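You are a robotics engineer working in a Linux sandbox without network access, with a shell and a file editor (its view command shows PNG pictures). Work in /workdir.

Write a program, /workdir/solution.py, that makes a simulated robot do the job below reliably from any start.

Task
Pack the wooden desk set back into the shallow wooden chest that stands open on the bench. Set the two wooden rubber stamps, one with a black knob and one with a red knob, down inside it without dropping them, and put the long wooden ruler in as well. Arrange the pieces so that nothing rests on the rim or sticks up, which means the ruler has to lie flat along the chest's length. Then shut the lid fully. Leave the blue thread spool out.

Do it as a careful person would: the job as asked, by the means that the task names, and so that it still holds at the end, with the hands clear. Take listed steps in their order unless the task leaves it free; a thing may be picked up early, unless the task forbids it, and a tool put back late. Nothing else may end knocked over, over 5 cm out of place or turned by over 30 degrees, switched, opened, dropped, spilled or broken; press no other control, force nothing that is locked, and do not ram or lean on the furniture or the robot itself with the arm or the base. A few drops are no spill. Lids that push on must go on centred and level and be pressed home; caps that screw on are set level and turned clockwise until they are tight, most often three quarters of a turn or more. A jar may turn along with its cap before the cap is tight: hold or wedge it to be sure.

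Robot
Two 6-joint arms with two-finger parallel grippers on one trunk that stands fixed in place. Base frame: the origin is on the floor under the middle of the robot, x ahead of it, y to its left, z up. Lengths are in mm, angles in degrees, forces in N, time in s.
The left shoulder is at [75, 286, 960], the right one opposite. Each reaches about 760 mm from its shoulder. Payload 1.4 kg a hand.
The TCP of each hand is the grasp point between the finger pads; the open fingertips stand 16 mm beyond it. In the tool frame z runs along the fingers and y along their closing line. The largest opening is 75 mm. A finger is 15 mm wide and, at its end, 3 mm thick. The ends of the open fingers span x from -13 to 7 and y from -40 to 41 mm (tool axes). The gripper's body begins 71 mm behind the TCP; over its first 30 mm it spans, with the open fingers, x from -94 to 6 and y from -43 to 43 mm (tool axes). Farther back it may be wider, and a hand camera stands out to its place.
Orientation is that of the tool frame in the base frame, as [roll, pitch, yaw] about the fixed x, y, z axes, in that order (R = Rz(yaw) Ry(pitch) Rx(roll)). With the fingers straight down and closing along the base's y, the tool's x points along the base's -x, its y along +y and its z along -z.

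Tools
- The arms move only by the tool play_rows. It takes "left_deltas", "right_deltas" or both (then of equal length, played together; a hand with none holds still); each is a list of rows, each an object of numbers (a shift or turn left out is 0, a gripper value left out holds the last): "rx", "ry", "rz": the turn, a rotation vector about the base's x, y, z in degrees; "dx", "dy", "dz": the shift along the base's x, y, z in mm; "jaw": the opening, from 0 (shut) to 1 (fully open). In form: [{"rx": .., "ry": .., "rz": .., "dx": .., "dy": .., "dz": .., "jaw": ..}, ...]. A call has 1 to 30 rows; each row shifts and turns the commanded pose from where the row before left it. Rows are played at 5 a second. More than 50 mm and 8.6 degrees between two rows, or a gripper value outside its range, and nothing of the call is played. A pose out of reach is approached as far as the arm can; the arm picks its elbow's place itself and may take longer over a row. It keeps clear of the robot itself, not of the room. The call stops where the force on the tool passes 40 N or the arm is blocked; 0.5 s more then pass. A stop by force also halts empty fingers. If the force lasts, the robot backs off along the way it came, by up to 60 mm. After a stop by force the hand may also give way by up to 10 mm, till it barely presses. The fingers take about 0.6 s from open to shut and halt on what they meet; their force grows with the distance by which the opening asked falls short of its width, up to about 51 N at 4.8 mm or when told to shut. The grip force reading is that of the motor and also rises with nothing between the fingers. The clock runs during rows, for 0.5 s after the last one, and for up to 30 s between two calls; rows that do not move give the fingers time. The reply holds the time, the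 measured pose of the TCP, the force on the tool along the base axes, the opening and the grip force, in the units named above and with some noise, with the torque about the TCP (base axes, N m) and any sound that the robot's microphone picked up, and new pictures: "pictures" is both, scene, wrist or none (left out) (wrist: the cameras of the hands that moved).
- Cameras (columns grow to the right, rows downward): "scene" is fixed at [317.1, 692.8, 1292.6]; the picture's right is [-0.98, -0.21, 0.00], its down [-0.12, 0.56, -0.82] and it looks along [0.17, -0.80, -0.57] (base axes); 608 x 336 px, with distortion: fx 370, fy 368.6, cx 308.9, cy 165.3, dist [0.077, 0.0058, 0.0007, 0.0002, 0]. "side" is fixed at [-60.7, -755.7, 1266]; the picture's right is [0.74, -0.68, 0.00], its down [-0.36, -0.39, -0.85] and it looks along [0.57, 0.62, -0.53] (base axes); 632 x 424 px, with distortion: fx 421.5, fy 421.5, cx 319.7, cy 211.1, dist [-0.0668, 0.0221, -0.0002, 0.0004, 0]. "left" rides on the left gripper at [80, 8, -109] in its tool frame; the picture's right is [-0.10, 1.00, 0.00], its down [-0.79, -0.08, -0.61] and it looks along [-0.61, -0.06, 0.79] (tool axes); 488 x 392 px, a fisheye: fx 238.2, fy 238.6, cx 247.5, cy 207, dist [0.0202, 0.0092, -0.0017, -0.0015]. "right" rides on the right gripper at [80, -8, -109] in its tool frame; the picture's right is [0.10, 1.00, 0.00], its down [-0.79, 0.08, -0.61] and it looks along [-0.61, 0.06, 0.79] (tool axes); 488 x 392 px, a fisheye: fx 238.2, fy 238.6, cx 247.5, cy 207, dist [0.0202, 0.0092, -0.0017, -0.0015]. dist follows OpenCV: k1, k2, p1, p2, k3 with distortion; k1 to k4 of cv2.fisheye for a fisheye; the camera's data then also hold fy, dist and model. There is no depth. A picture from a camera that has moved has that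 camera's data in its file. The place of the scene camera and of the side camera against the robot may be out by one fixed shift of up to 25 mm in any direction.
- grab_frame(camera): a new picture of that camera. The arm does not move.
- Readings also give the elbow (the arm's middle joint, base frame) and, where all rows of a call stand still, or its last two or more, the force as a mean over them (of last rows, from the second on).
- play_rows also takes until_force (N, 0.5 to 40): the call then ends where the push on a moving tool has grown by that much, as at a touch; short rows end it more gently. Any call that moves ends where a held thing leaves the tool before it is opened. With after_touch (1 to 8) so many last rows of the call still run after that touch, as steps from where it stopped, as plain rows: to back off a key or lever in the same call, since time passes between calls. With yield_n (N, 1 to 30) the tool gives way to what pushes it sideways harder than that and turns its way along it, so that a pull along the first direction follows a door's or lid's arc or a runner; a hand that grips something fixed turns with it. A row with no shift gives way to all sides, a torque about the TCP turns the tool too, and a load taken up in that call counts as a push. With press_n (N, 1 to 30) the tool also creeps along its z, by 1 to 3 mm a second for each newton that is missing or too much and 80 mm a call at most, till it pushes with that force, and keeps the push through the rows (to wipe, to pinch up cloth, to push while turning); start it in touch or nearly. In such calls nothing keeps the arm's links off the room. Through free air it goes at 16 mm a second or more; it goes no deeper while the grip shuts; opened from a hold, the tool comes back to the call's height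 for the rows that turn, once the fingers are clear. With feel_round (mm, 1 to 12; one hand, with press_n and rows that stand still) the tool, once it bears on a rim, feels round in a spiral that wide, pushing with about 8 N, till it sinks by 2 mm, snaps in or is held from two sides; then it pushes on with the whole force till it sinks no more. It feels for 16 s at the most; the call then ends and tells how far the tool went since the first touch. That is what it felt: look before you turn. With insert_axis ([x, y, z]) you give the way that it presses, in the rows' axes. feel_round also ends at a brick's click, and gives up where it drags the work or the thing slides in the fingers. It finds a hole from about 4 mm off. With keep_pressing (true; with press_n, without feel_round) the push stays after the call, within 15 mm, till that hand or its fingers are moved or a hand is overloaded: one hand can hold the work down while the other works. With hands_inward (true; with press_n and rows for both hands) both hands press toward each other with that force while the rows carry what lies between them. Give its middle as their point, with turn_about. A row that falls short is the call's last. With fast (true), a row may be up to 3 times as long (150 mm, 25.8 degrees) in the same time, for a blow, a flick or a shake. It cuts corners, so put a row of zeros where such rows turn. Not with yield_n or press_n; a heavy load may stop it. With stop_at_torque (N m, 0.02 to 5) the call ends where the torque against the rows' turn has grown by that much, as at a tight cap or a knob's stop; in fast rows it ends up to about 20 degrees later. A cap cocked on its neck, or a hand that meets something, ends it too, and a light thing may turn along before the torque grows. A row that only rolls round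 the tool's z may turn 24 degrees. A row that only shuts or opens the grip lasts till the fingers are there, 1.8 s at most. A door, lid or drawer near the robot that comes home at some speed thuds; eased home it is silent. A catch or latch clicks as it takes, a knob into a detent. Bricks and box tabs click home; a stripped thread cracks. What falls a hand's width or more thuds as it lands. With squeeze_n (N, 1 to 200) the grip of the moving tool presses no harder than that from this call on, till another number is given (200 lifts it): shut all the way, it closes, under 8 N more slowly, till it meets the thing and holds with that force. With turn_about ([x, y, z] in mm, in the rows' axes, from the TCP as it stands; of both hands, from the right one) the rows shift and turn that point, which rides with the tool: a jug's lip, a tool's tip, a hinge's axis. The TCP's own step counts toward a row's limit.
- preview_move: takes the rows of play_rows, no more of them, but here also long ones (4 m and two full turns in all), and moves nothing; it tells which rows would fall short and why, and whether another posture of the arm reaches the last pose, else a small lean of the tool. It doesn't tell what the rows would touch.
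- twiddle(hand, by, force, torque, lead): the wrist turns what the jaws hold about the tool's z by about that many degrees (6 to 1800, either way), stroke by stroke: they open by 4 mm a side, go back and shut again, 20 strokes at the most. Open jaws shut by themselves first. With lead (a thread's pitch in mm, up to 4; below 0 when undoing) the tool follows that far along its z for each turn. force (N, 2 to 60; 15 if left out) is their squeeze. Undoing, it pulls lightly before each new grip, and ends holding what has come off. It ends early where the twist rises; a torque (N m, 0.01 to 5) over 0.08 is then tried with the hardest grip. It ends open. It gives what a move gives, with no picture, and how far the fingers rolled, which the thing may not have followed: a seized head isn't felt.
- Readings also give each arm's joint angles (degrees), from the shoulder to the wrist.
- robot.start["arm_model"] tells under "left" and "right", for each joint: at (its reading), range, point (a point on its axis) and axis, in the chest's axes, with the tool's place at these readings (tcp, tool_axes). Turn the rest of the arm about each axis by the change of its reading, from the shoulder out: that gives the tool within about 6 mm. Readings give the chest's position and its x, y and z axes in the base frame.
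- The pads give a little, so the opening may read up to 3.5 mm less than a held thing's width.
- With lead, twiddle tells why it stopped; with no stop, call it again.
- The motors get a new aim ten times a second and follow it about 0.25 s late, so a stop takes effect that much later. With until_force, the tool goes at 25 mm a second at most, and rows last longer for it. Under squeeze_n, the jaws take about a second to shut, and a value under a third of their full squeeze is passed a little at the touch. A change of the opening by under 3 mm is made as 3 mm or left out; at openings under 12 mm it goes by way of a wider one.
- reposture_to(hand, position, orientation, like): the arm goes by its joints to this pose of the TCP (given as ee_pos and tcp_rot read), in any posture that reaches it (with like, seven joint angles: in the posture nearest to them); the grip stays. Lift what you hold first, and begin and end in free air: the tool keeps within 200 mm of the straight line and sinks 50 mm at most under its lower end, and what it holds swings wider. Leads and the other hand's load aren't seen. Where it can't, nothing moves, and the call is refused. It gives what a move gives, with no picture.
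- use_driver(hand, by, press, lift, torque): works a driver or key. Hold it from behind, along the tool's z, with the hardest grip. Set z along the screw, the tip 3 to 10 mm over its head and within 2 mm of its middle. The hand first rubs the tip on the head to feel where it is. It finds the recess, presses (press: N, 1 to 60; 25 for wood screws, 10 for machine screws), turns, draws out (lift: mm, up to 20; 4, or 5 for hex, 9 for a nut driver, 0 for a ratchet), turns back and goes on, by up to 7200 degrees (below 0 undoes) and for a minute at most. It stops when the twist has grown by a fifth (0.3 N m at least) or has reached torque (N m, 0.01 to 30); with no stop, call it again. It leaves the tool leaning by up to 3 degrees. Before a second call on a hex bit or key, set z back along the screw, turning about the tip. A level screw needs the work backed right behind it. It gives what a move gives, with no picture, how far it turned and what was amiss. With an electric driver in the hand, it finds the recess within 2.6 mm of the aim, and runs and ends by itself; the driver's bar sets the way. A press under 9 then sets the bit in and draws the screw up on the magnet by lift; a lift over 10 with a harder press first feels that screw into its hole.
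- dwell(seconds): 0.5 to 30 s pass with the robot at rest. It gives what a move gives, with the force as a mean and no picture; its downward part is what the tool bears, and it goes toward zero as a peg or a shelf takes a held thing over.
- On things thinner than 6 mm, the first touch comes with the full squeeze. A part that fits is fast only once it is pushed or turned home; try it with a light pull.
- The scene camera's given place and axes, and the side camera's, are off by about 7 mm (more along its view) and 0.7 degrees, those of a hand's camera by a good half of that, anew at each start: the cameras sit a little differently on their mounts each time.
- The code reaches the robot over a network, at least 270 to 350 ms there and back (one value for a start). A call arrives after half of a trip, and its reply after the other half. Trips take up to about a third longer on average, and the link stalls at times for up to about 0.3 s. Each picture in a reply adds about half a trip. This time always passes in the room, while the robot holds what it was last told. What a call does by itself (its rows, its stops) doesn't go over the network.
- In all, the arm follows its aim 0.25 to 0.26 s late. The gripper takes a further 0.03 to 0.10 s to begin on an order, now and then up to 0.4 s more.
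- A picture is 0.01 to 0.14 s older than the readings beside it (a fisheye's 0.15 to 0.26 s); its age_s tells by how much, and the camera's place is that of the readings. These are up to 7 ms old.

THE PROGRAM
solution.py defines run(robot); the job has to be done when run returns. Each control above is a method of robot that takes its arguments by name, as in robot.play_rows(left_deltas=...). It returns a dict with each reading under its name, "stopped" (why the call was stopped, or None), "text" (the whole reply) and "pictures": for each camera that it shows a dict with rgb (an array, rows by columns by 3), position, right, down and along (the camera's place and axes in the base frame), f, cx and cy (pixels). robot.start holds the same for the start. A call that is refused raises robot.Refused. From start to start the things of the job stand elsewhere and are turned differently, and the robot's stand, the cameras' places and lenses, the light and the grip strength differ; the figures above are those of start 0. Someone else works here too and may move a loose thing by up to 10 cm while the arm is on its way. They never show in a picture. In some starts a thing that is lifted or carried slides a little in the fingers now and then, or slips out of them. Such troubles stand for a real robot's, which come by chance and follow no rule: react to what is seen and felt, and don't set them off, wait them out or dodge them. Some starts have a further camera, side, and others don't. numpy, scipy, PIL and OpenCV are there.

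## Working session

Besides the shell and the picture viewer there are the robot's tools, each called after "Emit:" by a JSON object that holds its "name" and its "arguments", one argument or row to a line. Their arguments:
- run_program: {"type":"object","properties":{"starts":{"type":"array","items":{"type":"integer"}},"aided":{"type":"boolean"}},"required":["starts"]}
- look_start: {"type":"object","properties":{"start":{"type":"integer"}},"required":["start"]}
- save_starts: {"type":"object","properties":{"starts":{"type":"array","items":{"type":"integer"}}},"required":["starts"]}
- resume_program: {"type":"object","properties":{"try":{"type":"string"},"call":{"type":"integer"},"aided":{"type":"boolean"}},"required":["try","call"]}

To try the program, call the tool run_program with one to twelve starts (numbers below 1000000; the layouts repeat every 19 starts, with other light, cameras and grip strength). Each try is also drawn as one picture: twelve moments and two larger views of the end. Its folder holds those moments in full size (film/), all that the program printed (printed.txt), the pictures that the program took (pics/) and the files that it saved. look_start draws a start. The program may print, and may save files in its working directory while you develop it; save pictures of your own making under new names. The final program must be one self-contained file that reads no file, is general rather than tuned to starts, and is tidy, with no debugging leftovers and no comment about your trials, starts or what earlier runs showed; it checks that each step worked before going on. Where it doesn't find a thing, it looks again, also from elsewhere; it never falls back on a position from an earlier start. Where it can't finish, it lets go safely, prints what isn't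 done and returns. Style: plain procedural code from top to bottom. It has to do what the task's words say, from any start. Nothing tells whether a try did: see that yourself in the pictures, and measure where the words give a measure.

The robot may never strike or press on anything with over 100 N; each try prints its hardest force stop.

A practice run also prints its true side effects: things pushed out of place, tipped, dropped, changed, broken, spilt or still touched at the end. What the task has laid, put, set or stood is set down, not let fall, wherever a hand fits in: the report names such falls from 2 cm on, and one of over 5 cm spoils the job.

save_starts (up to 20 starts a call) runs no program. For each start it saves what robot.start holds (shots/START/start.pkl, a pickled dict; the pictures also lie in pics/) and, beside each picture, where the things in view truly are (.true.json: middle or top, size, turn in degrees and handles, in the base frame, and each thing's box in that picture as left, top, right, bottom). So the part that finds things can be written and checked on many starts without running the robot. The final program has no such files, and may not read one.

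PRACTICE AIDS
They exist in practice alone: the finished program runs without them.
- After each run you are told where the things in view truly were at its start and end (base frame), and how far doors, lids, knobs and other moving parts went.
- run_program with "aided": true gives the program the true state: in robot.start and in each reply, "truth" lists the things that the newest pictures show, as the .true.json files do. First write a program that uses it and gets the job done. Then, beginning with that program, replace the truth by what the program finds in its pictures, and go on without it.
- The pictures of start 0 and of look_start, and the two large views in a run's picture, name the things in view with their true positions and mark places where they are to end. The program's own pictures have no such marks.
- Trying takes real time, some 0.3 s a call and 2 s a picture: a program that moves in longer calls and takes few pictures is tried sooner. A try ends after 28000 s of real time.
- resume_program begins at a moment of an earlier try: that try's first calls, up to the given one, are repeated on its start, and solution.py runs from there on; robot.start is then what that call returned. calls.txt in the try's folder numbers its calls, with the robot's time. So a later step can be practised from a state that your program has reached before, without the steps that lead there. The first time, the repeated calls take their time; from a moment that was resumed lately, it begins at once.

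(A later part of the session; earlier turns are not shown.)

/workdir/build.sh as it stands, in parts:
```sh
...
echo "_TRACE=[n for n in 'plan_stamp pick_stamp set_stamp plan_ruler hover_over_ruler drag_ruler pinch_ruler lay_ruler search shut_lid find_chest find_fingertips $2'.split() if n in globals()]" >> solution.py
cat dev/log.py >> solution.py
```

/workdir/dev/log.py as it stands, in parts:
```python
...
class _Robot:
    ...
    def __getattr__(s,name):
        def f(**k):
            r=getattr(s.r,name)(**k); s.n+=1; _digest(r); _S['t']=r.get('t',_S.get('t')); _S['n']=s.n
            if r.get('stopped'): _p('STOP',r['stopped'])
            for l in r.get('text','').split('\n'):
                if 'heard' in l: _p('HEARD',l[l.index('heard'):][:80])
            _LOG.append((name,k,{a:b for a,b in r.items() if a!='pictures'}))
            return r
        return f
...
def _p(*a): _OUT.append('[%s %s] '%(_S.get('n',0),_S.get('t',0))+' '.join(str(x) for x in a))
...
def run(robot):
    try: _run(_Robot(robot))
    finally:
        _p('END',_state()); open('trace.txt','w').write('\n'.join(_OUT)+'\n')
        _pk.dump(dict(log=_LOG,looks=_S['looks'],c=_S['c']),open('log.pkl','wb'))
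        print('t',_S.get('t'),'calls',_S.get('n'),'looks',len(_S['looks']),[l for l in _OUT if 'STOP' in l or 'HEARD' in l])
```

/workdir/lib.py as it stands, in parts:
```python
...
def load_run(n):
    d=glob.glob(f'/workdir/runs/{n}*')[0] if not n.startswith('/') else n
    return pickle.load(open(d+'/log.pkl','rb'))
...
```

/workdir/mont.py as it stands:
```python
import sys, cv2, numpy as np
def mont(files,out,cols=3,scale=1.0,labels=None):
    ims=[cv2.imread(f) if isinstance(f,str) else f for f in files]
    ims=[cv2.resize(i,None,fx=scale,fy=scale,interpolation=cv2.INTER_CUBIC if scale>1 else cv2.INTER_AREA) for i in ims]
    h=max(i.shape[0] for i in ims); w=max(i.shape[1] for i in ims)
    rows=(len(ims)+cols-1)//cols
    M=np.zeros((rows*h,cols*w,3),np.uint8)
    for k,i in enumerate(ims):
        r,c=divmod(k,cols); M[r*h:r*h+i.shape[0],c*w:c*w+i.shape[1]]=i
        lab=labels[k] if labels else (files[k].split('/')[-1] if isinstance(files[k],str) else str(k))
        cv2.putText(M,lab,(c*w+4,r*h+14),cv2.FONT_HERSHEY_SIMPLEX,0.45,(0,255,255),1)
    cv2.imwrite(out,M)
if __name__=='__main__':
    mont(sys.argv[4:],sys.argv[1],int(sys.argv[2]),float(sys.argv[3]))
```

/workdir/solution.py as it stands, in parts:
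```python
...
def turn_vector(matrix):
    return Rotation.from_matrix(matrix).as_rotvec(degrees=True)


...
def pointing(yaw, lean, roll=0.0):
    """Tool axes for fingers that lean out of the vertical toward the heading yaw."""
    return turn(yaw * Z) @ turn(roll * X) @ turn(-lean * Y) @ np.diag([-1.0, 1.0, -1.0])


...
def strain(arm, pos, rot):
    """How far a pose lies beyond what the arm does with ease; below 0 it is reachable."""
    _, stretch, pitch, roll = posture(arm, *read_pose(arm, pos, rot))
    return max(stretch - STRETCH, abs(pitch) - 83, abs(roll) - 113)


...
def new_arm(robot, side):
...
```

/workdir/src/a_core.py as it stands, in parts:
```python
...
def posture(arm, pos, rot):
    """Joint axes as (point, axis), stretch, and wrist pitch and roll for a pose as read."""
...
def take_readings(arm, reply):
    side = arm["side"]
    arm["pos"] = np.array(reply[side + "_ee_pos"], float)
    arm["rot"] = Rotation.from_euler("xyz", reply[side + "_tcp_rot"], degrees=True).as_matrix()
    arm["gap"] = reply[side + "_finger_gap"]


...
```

Emit:
{"name": "run_program", "arguments": {
  "starts": [1,4],
  "aided": true
}}

```text
start 1: the program ran to its end; ended at 351 s after 211 calls; force stops 0; side effects: none; picture: runs/010_start1/film.png
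truly, at the start (base frame, mm): rubber stamp middle [440.0, -140.0, 492.0], turned -90.0 degrees; silverware chest top [540.0, 185.0, 468.0], turned -90.0 degrees; rubber stamp middle [440.0, -260.0, 492.0], turned -90.0 degrees; ruler middle [540.0, -240.0, 456.0], turned -90.0 degrees; silverware chest lid middle [693.0, 185.0, 681.0], turned to 92.0 degrees (shut 0.0, open 92.0)
truly, at the end (base frame, mm): rubber stamp middle [600.0, 249.0, 504.0], turned -48.0 degrees; silverware chest top [540.0, 185.0, 468.0], turned -90.0 degrees; rubber stamp middle [590.0, 115.0, 504.0], turned -60.0 degrees; ruler middle [501.0, 129.0, 468.0], turned -90.0 degrees; silverware chest lid middle [540.0, 185.0, 555.0], turned to -0.0 degrees (shut 0.0, open 92.0)
truly, parts that move: silverware chest lid turns from 0 (shut) to 92 (open) degrees: 92 at the start, -0 to 92 on the way, -0 at the end; box corner sash lock turns from 0 (shut) to 80 (open) degrees: -0 at the start, -0 to -0 on the way, -0 at the end
t 350.7 calls 211 looks 53 ['[206 341.5] HEARD heard: thud']

start 4: the program ran to its end; ended at 237 s after 156 calls; force stops 0; side effects: chest lid is still touched; picture: runs/010_start4/film.png
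truly, at the start (base frame, mm): rubber stamp middle [340.0, -240.0, 492.0], turned -90.0 degrees; silverware chest top [440.0, 85.0, 468.0], turned -90.0 degrees; rubber stamp middle [340.0, -360.0, 492.0], turned -90.0 degrees; ruler middle [440.0, -340.0, 456.0], turned -90.0 degrees; silverware chest lid middle [593.0, 85.0, 681.0], turned to 92.0 degrees (shut 0.0, open 92.0)
truly, at the end (base frame, mm): rubber stamp middle [490.0, 9.0, 504.0], turned -66.0 degrees; silverware chest top [440.0, 85.0, 468.0], turned -90.0 degrees; rubber stamp middle [493.0, -80.0, 504.0], turned -7.0 degrees; ruler middle [378.0, 28.0, 468.0], turned -88.0 degrees; silverware chest lid middle [440.0, 85.0, 559.0], turned to 1.4 degrees (shut 0.0, open 92.0); silverware chest middle [440.0, 85.0, 499.0], turned -90.0 degrees; wooden bench middle [492.0, -185.0, 431.0], turned -90.0 degrees; thread spool middle [340.0, -480.0, 477.0], turned -90.0 degrees
truly, parts that move: silverware chest lid turns from 0 (shut) to 92 (open) degrees: 92 at the start, 1.4 to 92 on the way, 1.4 at the end; box corner sash lock turns from 0 (shut) to 80 (open) degrees: -0 at the start, -0 to -0 on the way, -0 at the end
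t 237.0 calls 156 looks 40 []
```

```bash
cd /workdir && grep -v "    go" runs/010_start1/trace.txt | cut -c1-190 | sed -e 's/bl(-100,-325,0 y-90 t0) //; s/re(-100,-445,0 y-90 t0) //; s/ru(0,-425,0 y-90 t0) //; s/lid 92.0//' | tail -62; echo; tail -24 runs/010_start4/trace.txt | sed -e 's/bl(.*lid/lid/' | cut -c1-200
```

```text
[42 71.3]   look#11 right [ -52.7 -142.   163. ] q 0.65 inn [-0.  -0.2 -0.5] gap 56.3 bl(-53,-145,12 y-75 t0) 
[42 71.3] plan_stamp  black -> (left,R,[55.  70.  13.5],R) 
[48 84.4]   look#12 left [ -44.  -140.7  160.7] q 0.72 inn [ 9.3  3.2 -1.8] gap 56.1 bl(-53,-145,12 y-75 t0) 
[54 91.5]   look#13 left [ -51.3 -146.1  108.2] q 0.68 inn [ 1.2  0.8 -0.6] gap 56.1 bl(-53,-145,12 y-75 t0) 
[56 94.3]   look#14 left [ -53.  -144.8   73.7] q 0.60 inn [ 0.7  0.  -0.4] gap 56.1 bl(-53,-145,12 y-75 t0) 
[58 98.1] pick_stamp left  black R -> True at [ -53.3 -144.6   72.8] gap 27.7
[62 105.4]   look#15 left [ 54.1  68.9 102.4] q 0.75 inn [ 1.1 -0.7  0.4] gap 27.7 bl(56,65,43 y-49 t3) 
[64 108.4] set_stamp left [ -53.  -145.    13.5] [55.  70.  13.5] R -> None at [58.8 70.  73. ] gap 27.7
[67 113.5]   look#16 left [ 55.   70.4 162.6] q 0.78 inn [-1.3 -0.4 -0.8] gap 55.9 bl(60,65,12 y-48 t0) 
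[67 113.5] plan_stamp  red -> (right,R,[ -50.  -140.    13.5],R) 
[73 125.0]   look#17 right [ -99.  -445.4  149.4] q 0.79 inn [0.7 0.5 0.2] gap 56.3 bl(60,65,12 y-48 t0) 
[75 128.1]   look#18 right [ -98.8 -445.4   95. ] q 0.77 inn [0.4 0.2 0.4] gap 56.3 bl(60,65,12 y-48 t0) 
[77 130.8]   look#19 right [ -99.3 -445.1   60.6] q 0.81 inn [ 0.5  0.2 -0. ] gap 56.3 bl(60,65,12 y-48 t0) 
[79 134.6] pick_stamp right  red R -> True at [ -98.8 -444.8   59.6] gap 27.5
[83 142.4]   look#20 right [ -50.4 -140.3  102.1] q 0.63 inn [0.5 0.  0.2] gap 27.5 bl(60,65,12 y-48 t0) re(-52,-143,41 y-57 t1) 
[85 145.4] set_stamp right [-100. -445.    0.] [ -50.  -140.    13.5] R -> None at [ -48.7 -138.9   74.1] gap 27.5
[88 150.6]   look#21 right [ -51.7 -142.3  164.1] q 0.64 inn [-0.  -0.1 -0.3] gap 55.7 bl(60,65,12 y-48 t0) re(-50,-142,12 y-57 t0) 
[88 150.6] plan_stamp  red -> (left,R,[ 55.  -70.   13.5],R) 
[94 162.9]   look#22 left [ -50.4 -140.4  163.1] q 0.76 inn [0.3 0.5 0.2] gap 55.9 bl(60,65,12 y-48 t0) re(-50,-142,12 y-57 t0) 
[96 165.9]   look#23 left [ -49.1 -142.2  108.6] q 0.74 inn [ 0.6 -0.1 -0.5] gap 55.9 bl(60,65,12 y-48 t0) re(-50,-142,12 y-57 t0) 
[98 168.8]   look#24 left [ -49.7 -142.5   74.1] q 0.62 inn [ 0.1 -0.4 -0.2] gap 55.9 bl(60,65,12 y-48 t0) re(-50,-142,12 y-57 t0) 
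[100 172.7] pick_stamp left  red R -> True at [ -47.4 -144.2   75.1] gap 27.9
[104 179.2]   look#25 left [ 56.1 -71.8 107.5] q 0.69 inn [ 1.2 -0.9  1.1] gap 27.9 bl(60,65,12 y-48 t0) re(51,-72,45 y-60 t2) 
[106 182.5] set_stamp left [ -50.  -142.    13.5] [ 55.  -70.   13.5] R -> None at [ 55.8 -68.9  75. ] gap 27.9
[109 187.7]   look#26 left [ 52.3 -67.5 164.2] q 0.76 inn [-0.4  0.1 -0.6] gap 56.1 bl(60,65,12 y-48 t0) re(50,-70,12 y-60 t0) 
[113 196.5]   look#27 right [ -59.5 -404.9  217.1] q 0.69 inn [-0.1 -0.   0. ] gap 55.7 bl(60,65,12 y-48 t0) re(50,-70,12 y-60 t0) 
[113 196.5] search  ruler -> None 
[113 196.5] plan_ruler right  -> ([ -20. -402.    0.   90.],100,20,15) at [ -59.5 -404.9  217.1] gap 55.7
[117 202.9]   look#28 right [ -10.1 -425.    85.3] q 0.74 inn [ 0.4  0.4 -0.1] gap 74.6 bl(60,65,12 y-48 t0) re(50,-70,12 y-60 t0) 
[123 210.2]   look#29 right [  -7.9 -424.8   30.5] q 0.69 inn [0.3 0.3 0. ] gap 74.6 bl(60,65,12 y-48 t0) re(50,-70,12 y-60 t0) 
[123 210.2] hover_over_ruler right   -> True at [  -7.9 -424.8   30.5] gap 74.6
[125 214.6] drag_ruler right  [ -20. -402.    0.   90.] -> None at [ -26.1 -406.7   41. ] gap 74.6
[127 217.8]   look#30 right [ -26.  -406.2  174. ] q 0.81 inn [-1.  -0.2 -0.3] gap 74.6 bl(60,65,12 y-48 t0) re(50,-70,12 y-60 t0) ru(-19,-412,0 y-88 t0) 
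[127 217.8] plan_ruler right  -> ([ -19. -412.    0.   92.],100,20,15) at [ -26.  -406.2  174. ] gap 74.6
[131 226.7]   look#31 right [ -14.1 -516.9   85.8] q 0.00 inn [ 1.  -0.6 -0.4] gap 54.8 bl(60,65,12 y-48 t0) re(50,-70,12 y-60 t0) ru(-19,-412,0 y-88 t0) 
[134 230.5]   look#32 right [ -14.5 -518.1   29. ] q 0.00 inn [0. 0. 0.] gap 54.8 bl(60,65,12 y-48 t0) re(50,-70,12 y-60 t0) ru(-19,-412,0 y-88 t0) 
[134 230.5] hover_over_ruler right   -> True at [ -14.5 -518.1   29. ] gap 54.8
[137 235.5] pinch_ruler right  100 20 -> True at [ -11.  -517.9   13.7] gap 32.8
[142 245.6]   look#33 right [ -41.2 -136.9  144.5] q 0.63 inn [ 0.9  0.6 -0.2] gap 32.8 bl(60,65,12 y-48 t0) re(50,-70,12 y-60 t0) ru(-38,-35,120 y-90 t15) 
[147 253.2]   look#34 right [ -43.4 -161.1   48.1] q 0.60 inn [-0.1  0.3 -0.2] gap 32.8 bl(60,65,12 y-48 t0) re(50,-70,12 y-60 t0) ru(-43,-58,24 y-89 t15) 
[149 256.8] lay_ruler right 100 20 15 -> None at [ -40.5 -158.6   35.6] gap 43.8
[151 260.1]   look#35 right [ -44.4 -162.8  164. ] q 0.64 inn [-0.5 -0.7 -0.5] gap 43.8 bl(60,65,12 y-48 t0) re(50,-70,12 y-60 t0) ru(-39,-56,12 y-90 t0) 
[156 271.5]   look#36 left [ 84.5 105.6 410.9] q 0.71 inn [0.3 0.  0.1] gap 75.0 bl(60,65,12 y-48 t0) re(50,-70,12 y-60 t0) ru(-39,-56,12 y-90 t0) 
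[159 275.8]   look#37 left [149.  103.7 391.7] q 0.69 inn [-0.2  0.1 -0.3] gap 75.0 bl(60,65,12 y-48 t0) re(50,-70,12 y-60 t0) ru(-39,-56,12 y-90 t0) 
[163 282.3]   look#38 left [143.  105.4 342.7] q 0.65 inn [ 0.   0.2 -0.2] gap 54.3 bl(60,65,12 y-48 t0) re(50,-70,12 y-60 t0) ru(-40,-56,12 y-90 t0) lid 89.7
[166 286.4]   look#39 left [111.  105.  343.4] q 0.63 inn [-0.1  0.   0.1] gap 49.5 bl(60,65,12 y-48 t0) re(50,-70,12 y-60 t0) ru(-40,-56,12 y-90 t0) lid 82.5
[169 290.3]   look#40 left [ 72.7 106.9 329.5] q 0.67 inn [-0.1 -0.   0. ] gap 44.2 bl(60,65,12 y-48 t0) re(50,-70,12 y-60 t0) ru(-40,-56,12 y-90 t0) lid 71.3
[172 294.2]   look#41 left [ 50.9 105.7 328.1] q 0.68 inn [ 0.1 -0.2  0.1] gap 39.4 bl(60,65,12 y-48 t0) re(50,-70,12 y-60 t0) ru(-40,-56,12 y-90 t0) lid 66.8
[175 298.5]   look#42 left [ 19.  104.2 321.2] q 0.70 inn [ 0.4 -0.5  0.5] gap 33.0 bl(60,65,12 y-48 t0) re(50,-70,12 y-60 t0) ru(-40,-56,12 y-90 t0) lid 59.8
[178 303.1]   look#43 left [-10.6 104.8 307. ] q 0.67 inn [-0.1 -0.   0. ] gap 29.3 bl(60,65,12 y-48 t0) re(50,-70,12 y-60 t0) ru(-39,-56,12 y-90 t0) lid 52.6
[181 307.2]   look#44 left [-34.7 103.4 297. ] q 0.68 inn [-0.2 -0.1  0.2] gap 26.4 bl(60,65,12 y-48 t0) re(50,-70,12 y-60 t0) ru(-39,-56,12 y-90 t0) lid 47.5
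[185 312.6]   look#45 left [-64.5 104.3 260.3] q 0.36 inn [0. 0. 0.] gap 29.5 bl(60,65,12 y-48 t0) re(50,-70,12 y-60 t0) ru(-39,-56,12 y-90 t0) lid 37.0
[189 318.2]   look#46 left [-85.5 104.  229. ] q 0.34 inn [-0.1  0.   0. ] gap 32.8 bl(60,65,12 y-48 t0) re(50,-70,12 y-60 t0) ru(-39,-56,12 y-90 t0) lid 28.8
[193 323.3]   look#47 left [-101.3  104.1  197.7] q 0.36 inn [0. 0. 0.] gap 37.0 bl(60,64,12 y-48 t0) re(50,-70,12 y-60 t0) ru(-40,-56,12 y-90 t0) lid 21.0
[197 328.2]   look#48 left [-110.9  104.7  167.1] q 0.32 inn [-0.   0.  -0.1] gap 42.0 bl(60,64,12 y-48 t0) re(50,-70,12 y-60 t0) ru(-40,-56,12 y-90 t0) lid 13.7
[201 333.2]   look#49 left [-115.4  105.3  142.3] q 0.29 inn [0. 0. 0.] gap 47.3 bl(60,64,12 y-48 t0) re(50,-70,12 y-60 t0) ru(-40,-56,12 y-90 t0) lid 7.8
[205 338.1]   look#50 left [-116.9  105.4  124.4] q 0.28 inn [0. 0. 0.] gap 51.7 bl(60,64,12 y-48 t0) re(50,-70,12 y-60 t0) ru(-39,-56,12 y-90 t0) lid 3.4
[206 341.5] HEARD heard: thud
[207 342.5]   look#51 left [-134.7  104.   134.6] q 0.40 inn [ 0.1 -0.1  0.1] gap 51.5 bl(60,64,12 y-48 t0) re(50,-70,12 y-60 t0) ru(-39,-56,12 y-90 t0) lid -0.0
[209 345.7]   look#52 left [-144.4  103.6  213.3] q 0.42 inn [ 0.1 -0.  -0. ] gap 51.5 bl(60,64,12 y-48 t0) re(50,-70,12 y-60 t0) ru(-39,-56,12 y-90 t0) lid -0.0
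[209 345.7] shut_lid -> None 
[211 350.7] END bl(60,64,12 y-48 t0) re(50,-70,12 y-60 t0) ru(-39,-56,12 y-90 t0) lid -0.0

[98 159.7]     go [  87.4 -142.2  407.9] True calls 1 err [-4.   0.3 -6.2] [-0.3  1.2  0.6]
[99 160.7]     go [  87.4 -142.2  407.9] True calls 1 err [-0.5  0.3 -0.6] [-0.   0.2  0.2]
[100 161.7]   look#23 right [  86.9 -141.9  407.3] q 0.71 inn [0.  0.1 0. ] gap 75.0 lid 92.0
[103 166.1]     go [ 147.4 -142.2  392.9] True calls 3 err [-1.3 -0.4 -2.5] [-0.3  0.4  0. ]
[104 167.1]   look#24 right [ 146.1 -142.8  389.9] q 0.71 inn [ 0.  -0.2 -0.5] gap 75.0 lid 92.0
[105 169.4]     go [ 147.4 -142.2  337.9] True calls 1 err [1.3 1.2 1.3] [-0.1  0.2 -0. ]
[108 173.4]   look#25 right [ 141.5 -141.9  341.3] q 0.71 inn [-0.1 -0.3 -0.2] gap 56.8 lid 89.1
[111 177.5]   look#26 right [ 105.1 -143.8  338.4] q 0.76 inn [0.2 0.  0.1] gap 49.0 lid 80.1
[114 181.5]   look#27 right [  75.5 -146.4  330.8] q 0.68 inn [ 0.1 -0.1 -0. ] gap 42.5 lid 72.6
[117 185.4]   look#28 right [  55.2 -142.6  333.4] q 0.75 inn [0.3 0.1 0.4] gap 38.8 lid 68.1
[120 189.6]   look#29 right [  18.8 -141.6  321.9] q 0.71 inn [-0.2 -0.1 -0.2] gap 34.8 lid 59.5
[123 193.9]   look#30 right [ -11.8 -142.8  308.4] q 0.67 inn [0.  0.  0.1] gap 31.0 lid 52.1
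[126 198.0]   look#31 right [ -37.  -139.9  295.6] q 0.70 inn [-0.  0. -0.] gap 27.0 lid 46.5
[130 203.1]   look#32 right [ -63.1 -140.9  261.6] q 0.60 inn [-0.   0.  -0.3] gap 27.0 lid 37.3
[134 208.1]   look#33 right [ -84.6 -140.5  230.9] q 0.54 inn [ 0.  -0.  -0.1] gap 32.2 lid 29.0
[138 213.0]   look#34 right [-100.2 -142.2  198.3] q 0.52 inn [-0. -0. -0.] gap 37.5 lid 20.7
[142 218.0]   look#35 right [-109.7 -142.4  168.6] q 0.50 inn [-0.1  0.  -0. ] gap 42.5 lid 13.6
[146 222.9]   look#36 right [-114.4 -142.3  143.9] q 0.48 inn [0. 0. 0.] gap 47.8 lid 7.8
[150 228.0]   look#37 right [-115.8 -142.7  125.1] q 0.55 inn [ 0.  -0.2 -0. ] gap 52.0 lid 3.3
[152 232.3]   look#38 right [-124.4 -142.   125.7] q 0.41 inn [0. 0. 0.] gap 52.0 lid 1.9
[154 234.7]   look#39 right [-124.5 -142.   125.7] q 0.42 inn [0. 0. 0.] gap 52.0 lid 1.9
[154 234.7] shut_lid -> None 
[156 237.0]     go [-157.2 -417.5  524.6] False calls 1 err [  30.5  270.1 -398.9] [-44.3 -24.1  78.6]
[156 237.0] END lid 1.4
```

View /workdir/runs/010_start4/film.png

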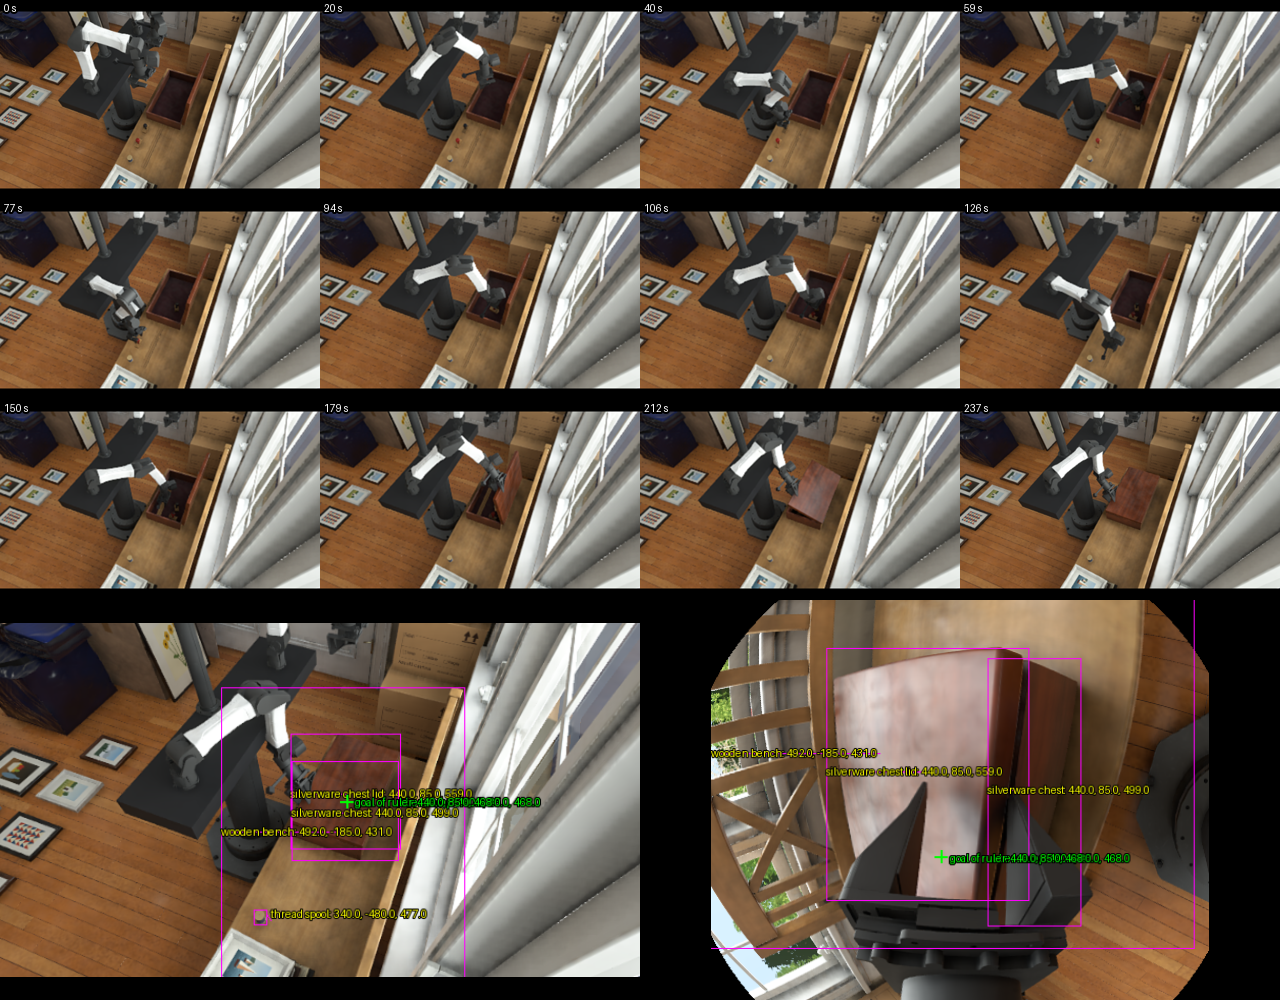

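```bash
cd /workdir && python3 -c "
from lib import *
L=load_run('010_start4')['log']
for i in (147,150,152,154,155):
    n,k,r=L[i]; print(i+1,len(k.get('right_deltas',[])),{a:round(b,1) for a,b in k['right_deltas'][0].items()},r['text'][:900].replace('\n',' | '),'\n')
L=load_run('010_start1')['log']
for i in range(196,208):
    n,k,r=L[i]; print(i+1,r['left_ee_pos'],r['left_tcp_rot'],r['left_ft_force'],r['left_joint angles'])
"
```

```text
148 2 {'dx': 0.0, 'dy': 0.0, 'dz': -8.7, 'rx': -0.1, 'ry': -0.0, 'rz': 0.0} t: 226.0 | left_ee_pos: [279.5, 330.2, 978.0] | left_tcp_rot: [179.6, 0.0, -179.9] | left_ft_force: [-0.6, -0.3, 0.2] | left_wrist_torque: [-0.01, -0.02, -0.02] | left_finger_gap: 75.0 | left_grasp_force: 0.1 | left_joint angles: [-6.3, -1.5, 0.0, 106.6, 74.9, 90.4, -6.3] | left_elbow: [73.1, 301.0, 1224.0] | right_ee_pos: [330.1, -65.3, 579.6] | right_tcp_rot: [-135.8, -11.5, -95.8] | right_ft_force: [-1.1, -2.4, 3.6] | right_wrist_torque: [0.04, 0.03, -0.01] | right_finger_gap: 52.0 | right_grasp_force: 1.8 | right_joint angles: [62.7, 80.0, 0.0, 100.0, -10.0, 134.5, -30.3] | right_elbow: [188.8, -50.9, 1006.0] | right joints allow a turn about the tool's z of: [160.0, -40.0] | chest position: [-0.1, 0.0, 960.1] | chest axes: [[1.0, 0.0, 0.0], [0.0, 1.0, 0.0], [0.0, 0.0, 1.0]] 

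151 11 {'dx': -2.8, 'dy': -0.0, 'dz': 0.1, 'rx': -0.0, 'ry': -0.0, 'rz': 0.0} t: 231.3 | left_ee_pos: [279.5, 330.2, 978.0] | left_tcp_rot: [179.6, 0.0, -179.9] | left_ft_force: [-0.3, -0.3, 0.5] | left_wrist_torque: [-0.03, -0.03, 0.02] | left_finger_gap: 75.0 | left_grasp_force: 0.0 | left_joint angles: [-6.3, -1.5, 0.0, 106.6, 74.9, 90.4, -6.3] | left_elbow: [73.1, 301.0, 1224.0] | right_ee_pos: [322.0, -64.7, 580.5] | right_tcp_rot: [-135.1, -11.1, -96.5] | right_ft_force: [1.7, 0.8, -2.7] | right_wrist_torque: [-0.04, -0.03, 0.02] | right_finger_gap: 52.0 | right_grasp_force: 1.2 | right_joint angles: [64.0, 79.9, 0.0, 100.5, -9.2, 135.3, -27.6] | right_elbow: [182.8, -47.9, 1006.0] | right hand out of reach, approached as far as the arm can: row 11 (row 11: the arm would meet the robot's body; short by 3.0 mm and 0.0 degrees) | right joints allow a turn about the tool's z of: [130.0, 0.0] | the right forearm leant on something, up to 7 N | chest position: [-0.1, 0.0, 960.1] | chest axes: [[1.0, 0.0, 

153 5 {'dx': -1.9, 'dy': 0.0, 'dz': 16.1, 'rx': -0.0, 'ry': -0.0, 'rz': 0.0} t: 233.7 | left_ee_pos: [279.5, 330.2, 978.0] | left_tcp_rot: [179.6, 0.0, -179.9] | left_ft_force: [0.8, 0.7, -0.2] | left_wrist_torque: [-0.03, -0.01, 0.03] | left_finger_gap: 75.0 | left_grasp_force: 0.0 | left_joint angles: [-6.3, -1.5, 0.0, 106.6, 74.9, 90.4, -6.3] | left_elbow: [73.1, 301.0, 1224.0] | right_ee_pos: [321.9, -64.7, 580.5] | right_tcp_rot: [-135.1, -11.1, -96.5] | right_ft_force: [0.9, 1.0, -3.0] | right_wrist_torque: [0.0, -0.08, 0.03] | right_finger_gap: 52.0 | right_grasp_force: 1.6 | right_joint angles: [64.0, 79.9, 0.0, 100.5, -9.2, 135.3, -27.6] | right_elbow: [182.8, -47.9, 1006.0] | right hand out of reach, approached as far as the arm can: row 1 (row 1: the arm would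 meet the robot's body; short by 16.0 mm and 0.0 degrees) | right joints allow a turn about the tool's z of: [130.0, 0.0] | the right forearm leant on something, up to 4 N | chest position: [-0.1, 0.0, 960.1] | chest axes: [[1.0, 0.0, 0.0 

155 3 {'dx': 0.0, 'dy': 0.0, 'dz': 16.4, 'rx': 0.0, 'ry': 0.0, 'rz': 0.0} t: 236.0 | left_ee_pos: [279.5, 330.2, 978.0] | left_tcp_rot: [179.6, 0.0, -179.9] | left_ft_force: [0.7, -0.6, 0.1] | left_wrist_torque: [0.03, 0.02, 0.04] | left_finger_gap: 75.0 | left_grasp_force: 0.0 | left_joint angles: [-6.3, -1.5, 0.0, 106.6, 74.9, 90.4, -6.3] | left_elbow: [73.1, 301.0, 1224.0] | right_ee_pos: [321.9, -64.7, 580.5] | right_tcp_rot: [-135.1, -11.1, -96.5] | right_ft_force: [1.3, 0.0, -2.6] | right_wrist_torque: [-0.02, 0.01, 0.02] | right_finger_gap: 52.0 | right_grasp_force: 1.6 | right_joint angles: [64.0, 79.9, 0.0, 100.5, -9.2, 135.3, -27.6] | right_elbow: [182.8, -47.9, 1006.0] | right hand out of reach, approached as far as the arm can: row 1 (row 1: the arm would meet the robot's body; short by 17.0 mm and 0.0 degrees) | right joints allow a turn about the tool's z of: [130.0, 0.0] | the right forearm leant on something, up to 4 N | chest position: [-0.1, 0.0, 960.1] | chest axes: [[1.0, 0.0, 0.0] 

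156 14 {'dx': -3.0, 'dy': -18.9, 'dz': 28.5, 'rx': 3.2, 'ry': 1.7, 'rz': -5.9} t: 237.0 | left_ee_pos: [279.5, 330.2, 978.0] | left_tcp_rot: [179.6, 0.0, -179.9] | left_ft_force: [0.5, 0.4, -0.1] | left_wrist_torque: [0.03, -0.04, 0.03] | left_finger_gap: 75.0 | left_grasp_force: 0.0 | left_joint angles: [-6.3, -1.5, 0.0, 106.6, 74.9, 90.4, -6.3] | left_elbow: [73.1, 301.0, 1224.0] | right_ee_pos: [319.6, -70.2, 580.6] | right_tcp_rot: [-135.6, -10.3, -97.8] | right_ft_force: [2.6, 4.1, -8.6] | right_wrist_torque: [-0.01, -0.03, -0.02] | right_finger_gap: 52.0 | right_grasp_force: 2.0 | right_joint angles: [63.7, 79.3, 0.0, 101.7, -9.1, 134.8, -26.0] | right_elbow: [184.0, -49.9, 1009.0] | right hand out of reach, approached as far as the arm can: row 1 (row 1: the arm would meet the robot's body; short by 25.0 mm and 5.0 degrees) | right joints allow a turn about the tool's z of: [130.0, 0.0] | the right forearm leant on something, up to 9 N | chest position: [-0.1, 0.0, 960.1] | chest axes: [[1.0, 0.0, 0 

197 [422.2, 286.7, 626.1] [131.2, -10.4, 105.5] [-1.7, 0.2, 0.8] [22.6, 74.0, 0.0, 128.9, -61.5, 123.9, -68.9]
198 [422.3, 286.8, 626.3] [130.9, -10.4, 105.7] [-1.1, -0.3, 1.2] [22.7, 74.1, 0.0, 128.8, -61.8, 124.2, -68.8]
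199 [417.6, 287.5, 600.9] [131.2, -10.5, 105.9] [-2.2, -0.2, 3.3] [22.9, 79.9, 0.0, 125.1, -63.2, 124.4, -68.2]
200 [417.7, 287.2, 601.0] [131.2, -10.5, 105.9] [-1.4, 1.1, 1.0] [23.0, 79.9, 0.0, 125.1, -63.2, 124.4, -68.2]
201 [417.7, 287.2, 601.0] [131.2, -10.5, 105.9] [-2.0, -0.3, 0.0] [23.0, 79.9, 0.0, 125.1, -63.2, 124.4, -68.2]
202 [418.1, 287.0, 601.5] [131.1, -10.5, 105.9] [-1.9, 1.4, -0.1] [22.9, 79.9, 0.0, 125.1, -63.4, 124.4, -68.3]
203 [416.2, 287.1, 583.1] [130.5, -10.2, 105.9] [-2.5, -0.4, 1.2] [23.1, 84.5, 0.0, 122.0, -65.6, 124.6, -68.3]
204 [416.2, 287.3, 583.1] [130.5, -10.2, 106.0] [-1.3, 0.2, 1.2] [23.1, 84.5, 0.0, 122.0, -65.6, 124.6, -68.3]
205 [416.2, 287.3, 583.1] [130.5, -10.2, 106.0] [-1.7, 0.0, 1.0] [23.1, 84.5, 0.0, 122.0, -65.6, 124.6, -68.3]
206 [397.7, 285.8, 592.8] [127.4, -9.8, 106.8] [0.7, -0.1, 1.7] [25.7, 85.5, 0.0, 126.2, -72.4, 127.8, -66.9]
207 [397.8, 285.7, 592.9] [127.4, -9.8, 106.8] [0.6, 0.8, 1.0] [25.7, 85.5, 0.0, 126.2, -72.4, 127.8, -66.9]
208 [387.5, 285.3, 671.6] [126.6, -9.0, 106.8] [0.0, 2.7, -4.8] [26.8, 67.6, 0.0, 142.3, -71.1, 128.4, -65.9]
```

```bash
cd /workdir && python3 - <<'EOF'
s=open('dev/log.py').read()
s=s.replace("""                if 'heard' in l: _p('HEARD',l[l.index('heard'):][:80])
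""","""                if 'heard' in l: _p('HEARD',l[l.index('heard'):][:80])
                elif ':' not in l[:24] and 'joints allow' not in l and 'picture' not in l and 'stopped' not in l and l.strip(): _p('NOTE',l[:170])
""").replace("[l for l in _OUT if 'STOP' in l or 'HEARD' in l]","[l[:110] for l in _OUT if 'STOP' in l or 'HEARD' in l or 'NOTE' in l][:8]")
open('dev/log.py','w').write(s)
EOF
python3 -c "
from lib import *
for run in ('010_start1','010_start4','008_start1','008_start4'):
  for i,(n,k,r) in enumerate(load_run(run)['log']):
    for l in r['text'].split('\n'):
        if ':' not in l[:24] and 'joints allow' not in l and 'picture' not in l and l.strip(): print(run,i+1,l[:200])
"
cat > t14.py <<'EOF'
from lib import *
# preview-free estimate: distance of links from the table edge in the logs
for run,side,idx in (('010_start4','right',(141,147,150,155)),('010_start1','left',(198,202,205,207))):
    R=load_run(run); arm=dict(R['looks'][-1]['arm'])
    for i in idx:
        take_readings(arm,R['log'][i][2]); ax=posture(arm,arm['pos'],arm['rot'])[0]
        print(run,i+1,[a[0].round() for a in ax[1:5]])
EOF
python3 t14.py; python3 mont.py v/m.png 2 1.0 $(ls runs/010_start4/film/* | tail -4)
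```

```text
010_start4 151 right hand out of reach, approached as far as the arm can: row 11 (row 11: the arm would meet the robot's body; short by 3.0 mm and 0.0 degrees)
010_start4 151 the right forearm leant on something, up to 7 N
010_start4 152 the right forearm leant on something, up to 4 N
010_start4 153 right hand out of reach, approached as far as the arm can: row 1 (row 1: the arm would meet the robot's body; short by 16.0 mm and 0.0 degrees)
010_start4 153 the right forearm leant on something, up to 4 N
010_start4 154 the right forearm leant on something, up to 4 N
010_start4 155 right hand out of reach, approached as far as the arm can: row 1 (row 1: the arm would meet the robot's body; short by 17.0 mm and 0.0 degrees)
010_start4 155 the right forearm leant on something, up to 4 N
010_start4 156 right hand out of reach, approached as far as the arm can: row 1 (row 1: the arm would meet the robot's body; short by 25.0 mm and 5.0 degrees)
010_start4 156 the right forearm leant on something, up to 9 N
008_start4 84 stopped in row 1 (right hand): the held thing left the tool; the commanded pose is now the measured one
008_start4 86 stopped in row 4 (right hand): the held thing left the tool; the commanded pose is now the measured one
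008_start4 92 right hand out of reach, approached as far as the arm can: row 8 (row 8: the arm would meet the robot's body; short by 5.0 mm and 0.0 degrees)
008_start4 92 the right forearm leant on something, up to 5 N
008_start4 93 right hand out of reach, approached as far as the arm can: row 1 (row 1: the arm would meet the robot's body; short by 4.0 mm and 0.0 degrees)
008_start4 94 right hand out of reach, approached as far as the arm can: row 6 (row 6: the arm would meet the robot's body; short by 3.0 mm and 0.0 degrees)
008_start4 95 right hand out of reach, approached as far as the arm can: row 1 (row 1: the arm would meet the robot's body; short by 15.0 mm and 0.0 degrees)
008_start4 97 right hand out of reach, approached as far as the arm can: row 1 (row 1: the arm would meet the robot's body; short by 4.0 mm and 0.0 degrees)
008_start4 98 the right forearm leant on something, up to 9 N
010_start4 142 [array([  69., -282.,  960.]), array([ 188.,  -63., 1047.]), array([222.,   1., 805.]), array([229.,  13., 732.])]
010_start4 148 [array([  69., -282.,  960.]), array([ 188.,  -51., 1006.]), array([216.,   2., 761.]), array([221.,  13., 688.])]
010_start4 151 [array([  69., -282.,  960.]), array([ 182.,  -48., 1006.]), array([208.,   4., 761.]), array([213.,  14., 688.])]
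010_start4 156 [array([  69., -282.,  960.]), array([ 184.,  -50., 1009.]), array([208.,   0., 763.]), array([213.,   9., 690.])]
010_start1 199 [array([ 79., 292., 960.]), array([ 318.,  191., 1006.]), array([272., 210., 759.]), array([314., 192., 701.])]
010_start1 203 [array([ 79., 292., 960.]), array([320., 189., 985.]), array([269., 211., 739.]), array([312., 192., 682.])]
010_start1 206 [array([ 78., 291., 960.]), array([315., 177., 981.]), array([245., 211., 741.]), array([289., 190., 685.])]
010_start1 208 [array([ 78., 291., 960.]), array([ 296.,  181., 1061.]), array([233., 212., 818.]), array([277., 190., 763.])]
```

View /workdir/v/m.png

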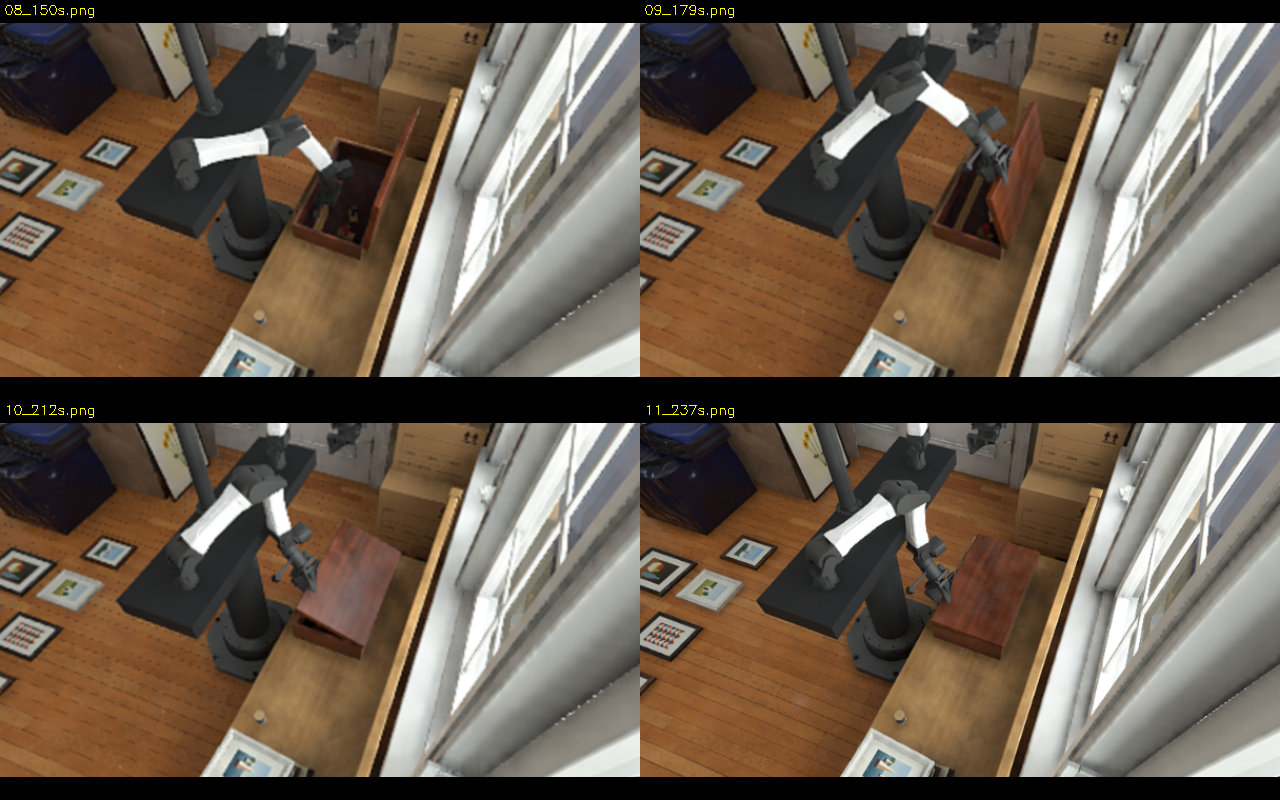

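```bash
cd /workdir && cat src/[a-c]_*.py > solution.py && cat >> solution.py <<'EOF'
import pickle
def run(robot):
    arm=new_arm(robot,'right'); rng=np.random.default_rng(0); out=[]
    def dist(a,b):
        p=a+(b-a)*np.linspace(0,1,30)[:,None]
        return np.hypot(np.maximum(p[:,0]-140,0),np.maximum(np.abs(p[:,2]-880)-20,0)).min()
    while len(out)<260:
        pos=rng.uniform([270,-580,460],[560,260,620]); rot=pointing(rng.uniform(-40,110),rng.uniform(-20,40),-rng.uniform(0,50)*(rng.random()<.5))
        if strain(arm,pos,rot)>0: continue
        ax=posture(arm,pos,rot)[0]; sh,el,j4=ax[1][0],ax[2][0],ax[3][0]
        fd,ud=dist(el,j4),dist(sh+(el-sh)*0.3,el)
        if not(40<fd<85 or (ud<58 and fd>40)): continue
        mid=np.array([420,pos[1]*0.5-100,800]); w=turn_vector(rot@arm['rot'].T)
        rows=[dict(zip(('dx','dy','dz','rx','ry','rz'),map(float,r))) for r in (np.r_[mid-arm['pos'],w],np.r_[pos-mid,0,0,0])]
        r=robot.preview_move(right_deltas=rows); out.append((fd,ud,pos,rot,sh,el,j4,r['text']))
    pickle.dump(out,open('prev.pkl','wb'))
EOF
```

```text
(no output)
```

Emit:
{"name": "run_program", "arguments": {
  "starts": [4],
  "aided": true
}}

```text
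start 4: the program ran to its end; ended at 76 s after 260 calls; force stops 0; side effects: none; picture: runs/011_start4/film.png
truly, at the start (base frame, mm): rubber stamp middle [340.0, -240.0, 492.0], turned -90.0 degrees; silverware chest top [440.0, 85.0, 468.0], turned -90.0 degrees; rubber stamp middle [340.0, -360.0, 492.0], turned -90.0 degrees; ruler middle [440.0, -340.0, 456.0], turned -90.0 degrees; silverware chest lid middle [593.0, 85.0, 681.0], turned to 92.0 degrees (shut 0.0, open 92.0)
truly, at the end (base frame, mm): rubber stamp middle [340.0, -240.0, 492.0], turned -90.0 degrees; silverware chest top [440.0, 85.0, 468.0], turned -90.0 degrees; rubber stamp middle [340.0, -360.0, 492.0], turned -90.0 degrees; ruler middle [440.0, -340.0, 456.0], turned -90.0 degrees; silverware chest lid middle [593.0, 85.0, 681.0], turned to 92.0 degrees (shut 0.0, open 92.0)
truly, parts that move: silverware chest lid turns from 0 (shut) to 92 (open) degrees: 92 at the start, 92 to 92 on the way, 92 at the end
```

```bash
cd /workdir && python3 -c "
import pickle,numpy as np,collections
o=pickle.load(open('runs/011_start4/prev.pkl','rb'))
print(collections.Counter(''.join(c for c in x[-1] if not c.isdigit())[:150] for x in o).most_common(6))
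im=np.full((500,800,3),255,np.uint8)
import cv2
for fd,ud,pos,rot,sh,el,j4,t in o:
    bad='body' in t
    cv2.circle(im,(int((min(fd,135)-40)*8),int(500-(min(ud,88)-28)*8)),4,(0,0,255) if bad else (0,160,0),-1)
for f in range(40,140,10): cv2.putText(im,str(f),((f-40)*8,495),0,.4,(0,0,0))
for f in range(30,90,5): cv2.putText(im,str(f),(0,500-(f-28)*8),0,.4,(0,0,0))
cv2.imwrite('v/m.png',im)
"
```

```text
[('every row is in reach', 204), ('right hand would fall short: row  (row : the arm would meet the other arm; short by . mm and . degrees; no clear posture reaches the last pose from he', 22), ('right hand would fall short: row  (row : the arm would meet the other arm; short by . mm and . degrees; another posture of the arm reaches the last po', 13), ('right hand would fall short: row ,  (row : the arm would meet the other arm; short by . mm and . degrees; no clear posture reaches the last pose from ', 10), ("right hand would fall short: row  (row : the arm would meet the robot's body; short by . mm and . degrees; no clear posture reaches the last pose from", 5), ('right hand would fall short: row ,  (row : the arm would meet the other arm; short by . mm and . degrees; another posture of the arm reaches the last ', 4)]
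```

View /workdir/v/m.png

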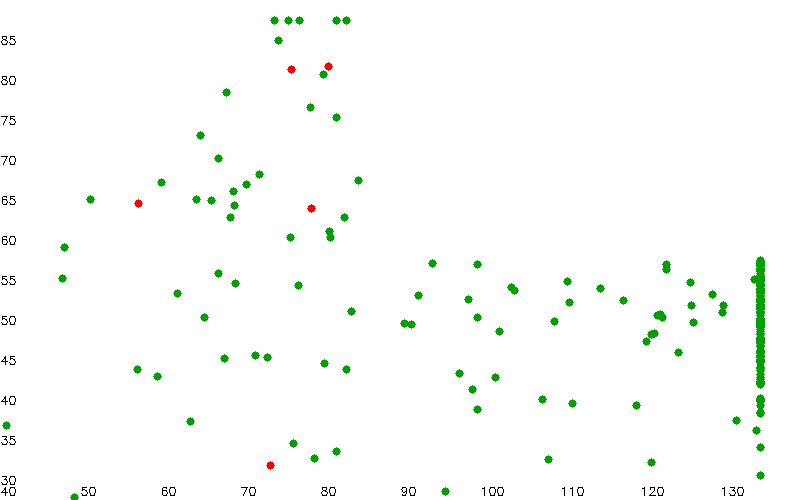

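```bash
cd /workdir && python3 -c "
from lib import *
o=pickle.load(open('runs/011_start4/prev.pkl','rb'))
for fd,ud,pos,rot,sh,el,j4,t in sorted(o,key=lambda x:x[0]):
    if 'body' in t or (fd<70 and 'other' not in t): print(round(fd),round(ud),pos.round(),'el',el.round(),'j4',j4.round(),'cam',(pos+rot@[88,-8,-119]).round(),'BODY '+t[t.index('short by'):][:22] if 'body' in t else 'ok')
"
```

```text
48 60 [311. -48. 511.] el [189. -47. 959.] j4 [186. -52. 707.] cam [ 243. -148.  596.] ok
57 65 [ 308. -458.  578.] el [ 252. -509.  977.] j4 [ 161. -410.  763.] cam [ 214. -559.  633.] BODY short by 160.0 mm and 
65 66 [335.   4. 535.] el [205. -57. 978.] j4 [204. -58. 726.] cam [ 290. -122.  599.] ok
65 74 [287. -21. 529.] el [ 205.  -60. 1005.] j4 [205. -61. 753.] cam [ 193. -120.  585.] ok
67 56 [294. -11. 504.] el [218. -64. 952.] j4 [ 191. -104.  705.] cam [ 270. -149.  551.] ok
68 79 [ 291. -565.  553.] el [ 219. -526. 1023.] j4 [ 203. -504.  772.] cam [ 150. -541.  592.] ok
69 65 [284. -95. 500.] el [209. -59. 976.] j4 [209. -59. 723.] cam [ 220. -178.  605.] ok
74 32 [330. -54. 481.] el [221. -73. 904.] j4 [ 186. -123.  659.] cam [ 293. -182.  547.] BODY short by 3.0 mm and 0.
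76 82 [ 327. -213.  601.] el [ 289. -150. 1033.] j4 [ 200. -209.  804.] cam [ 199. -274.  645.] BODY short by 26.0 mm and 0
79 64 [ 271. -545.  552.] el [ 262. -499.  974.] j4 [ 185. -424.  746.] cam [ 135. -531.  608.] BODY short by 59.0 mm and 0
81 82 [ 279. -356.  598.] el [ 332. -260. 1029.] j4 [ 205. -279.  811.] cam [ 200. -408.  712.] BODY short by 7.0 mm and 0.
```

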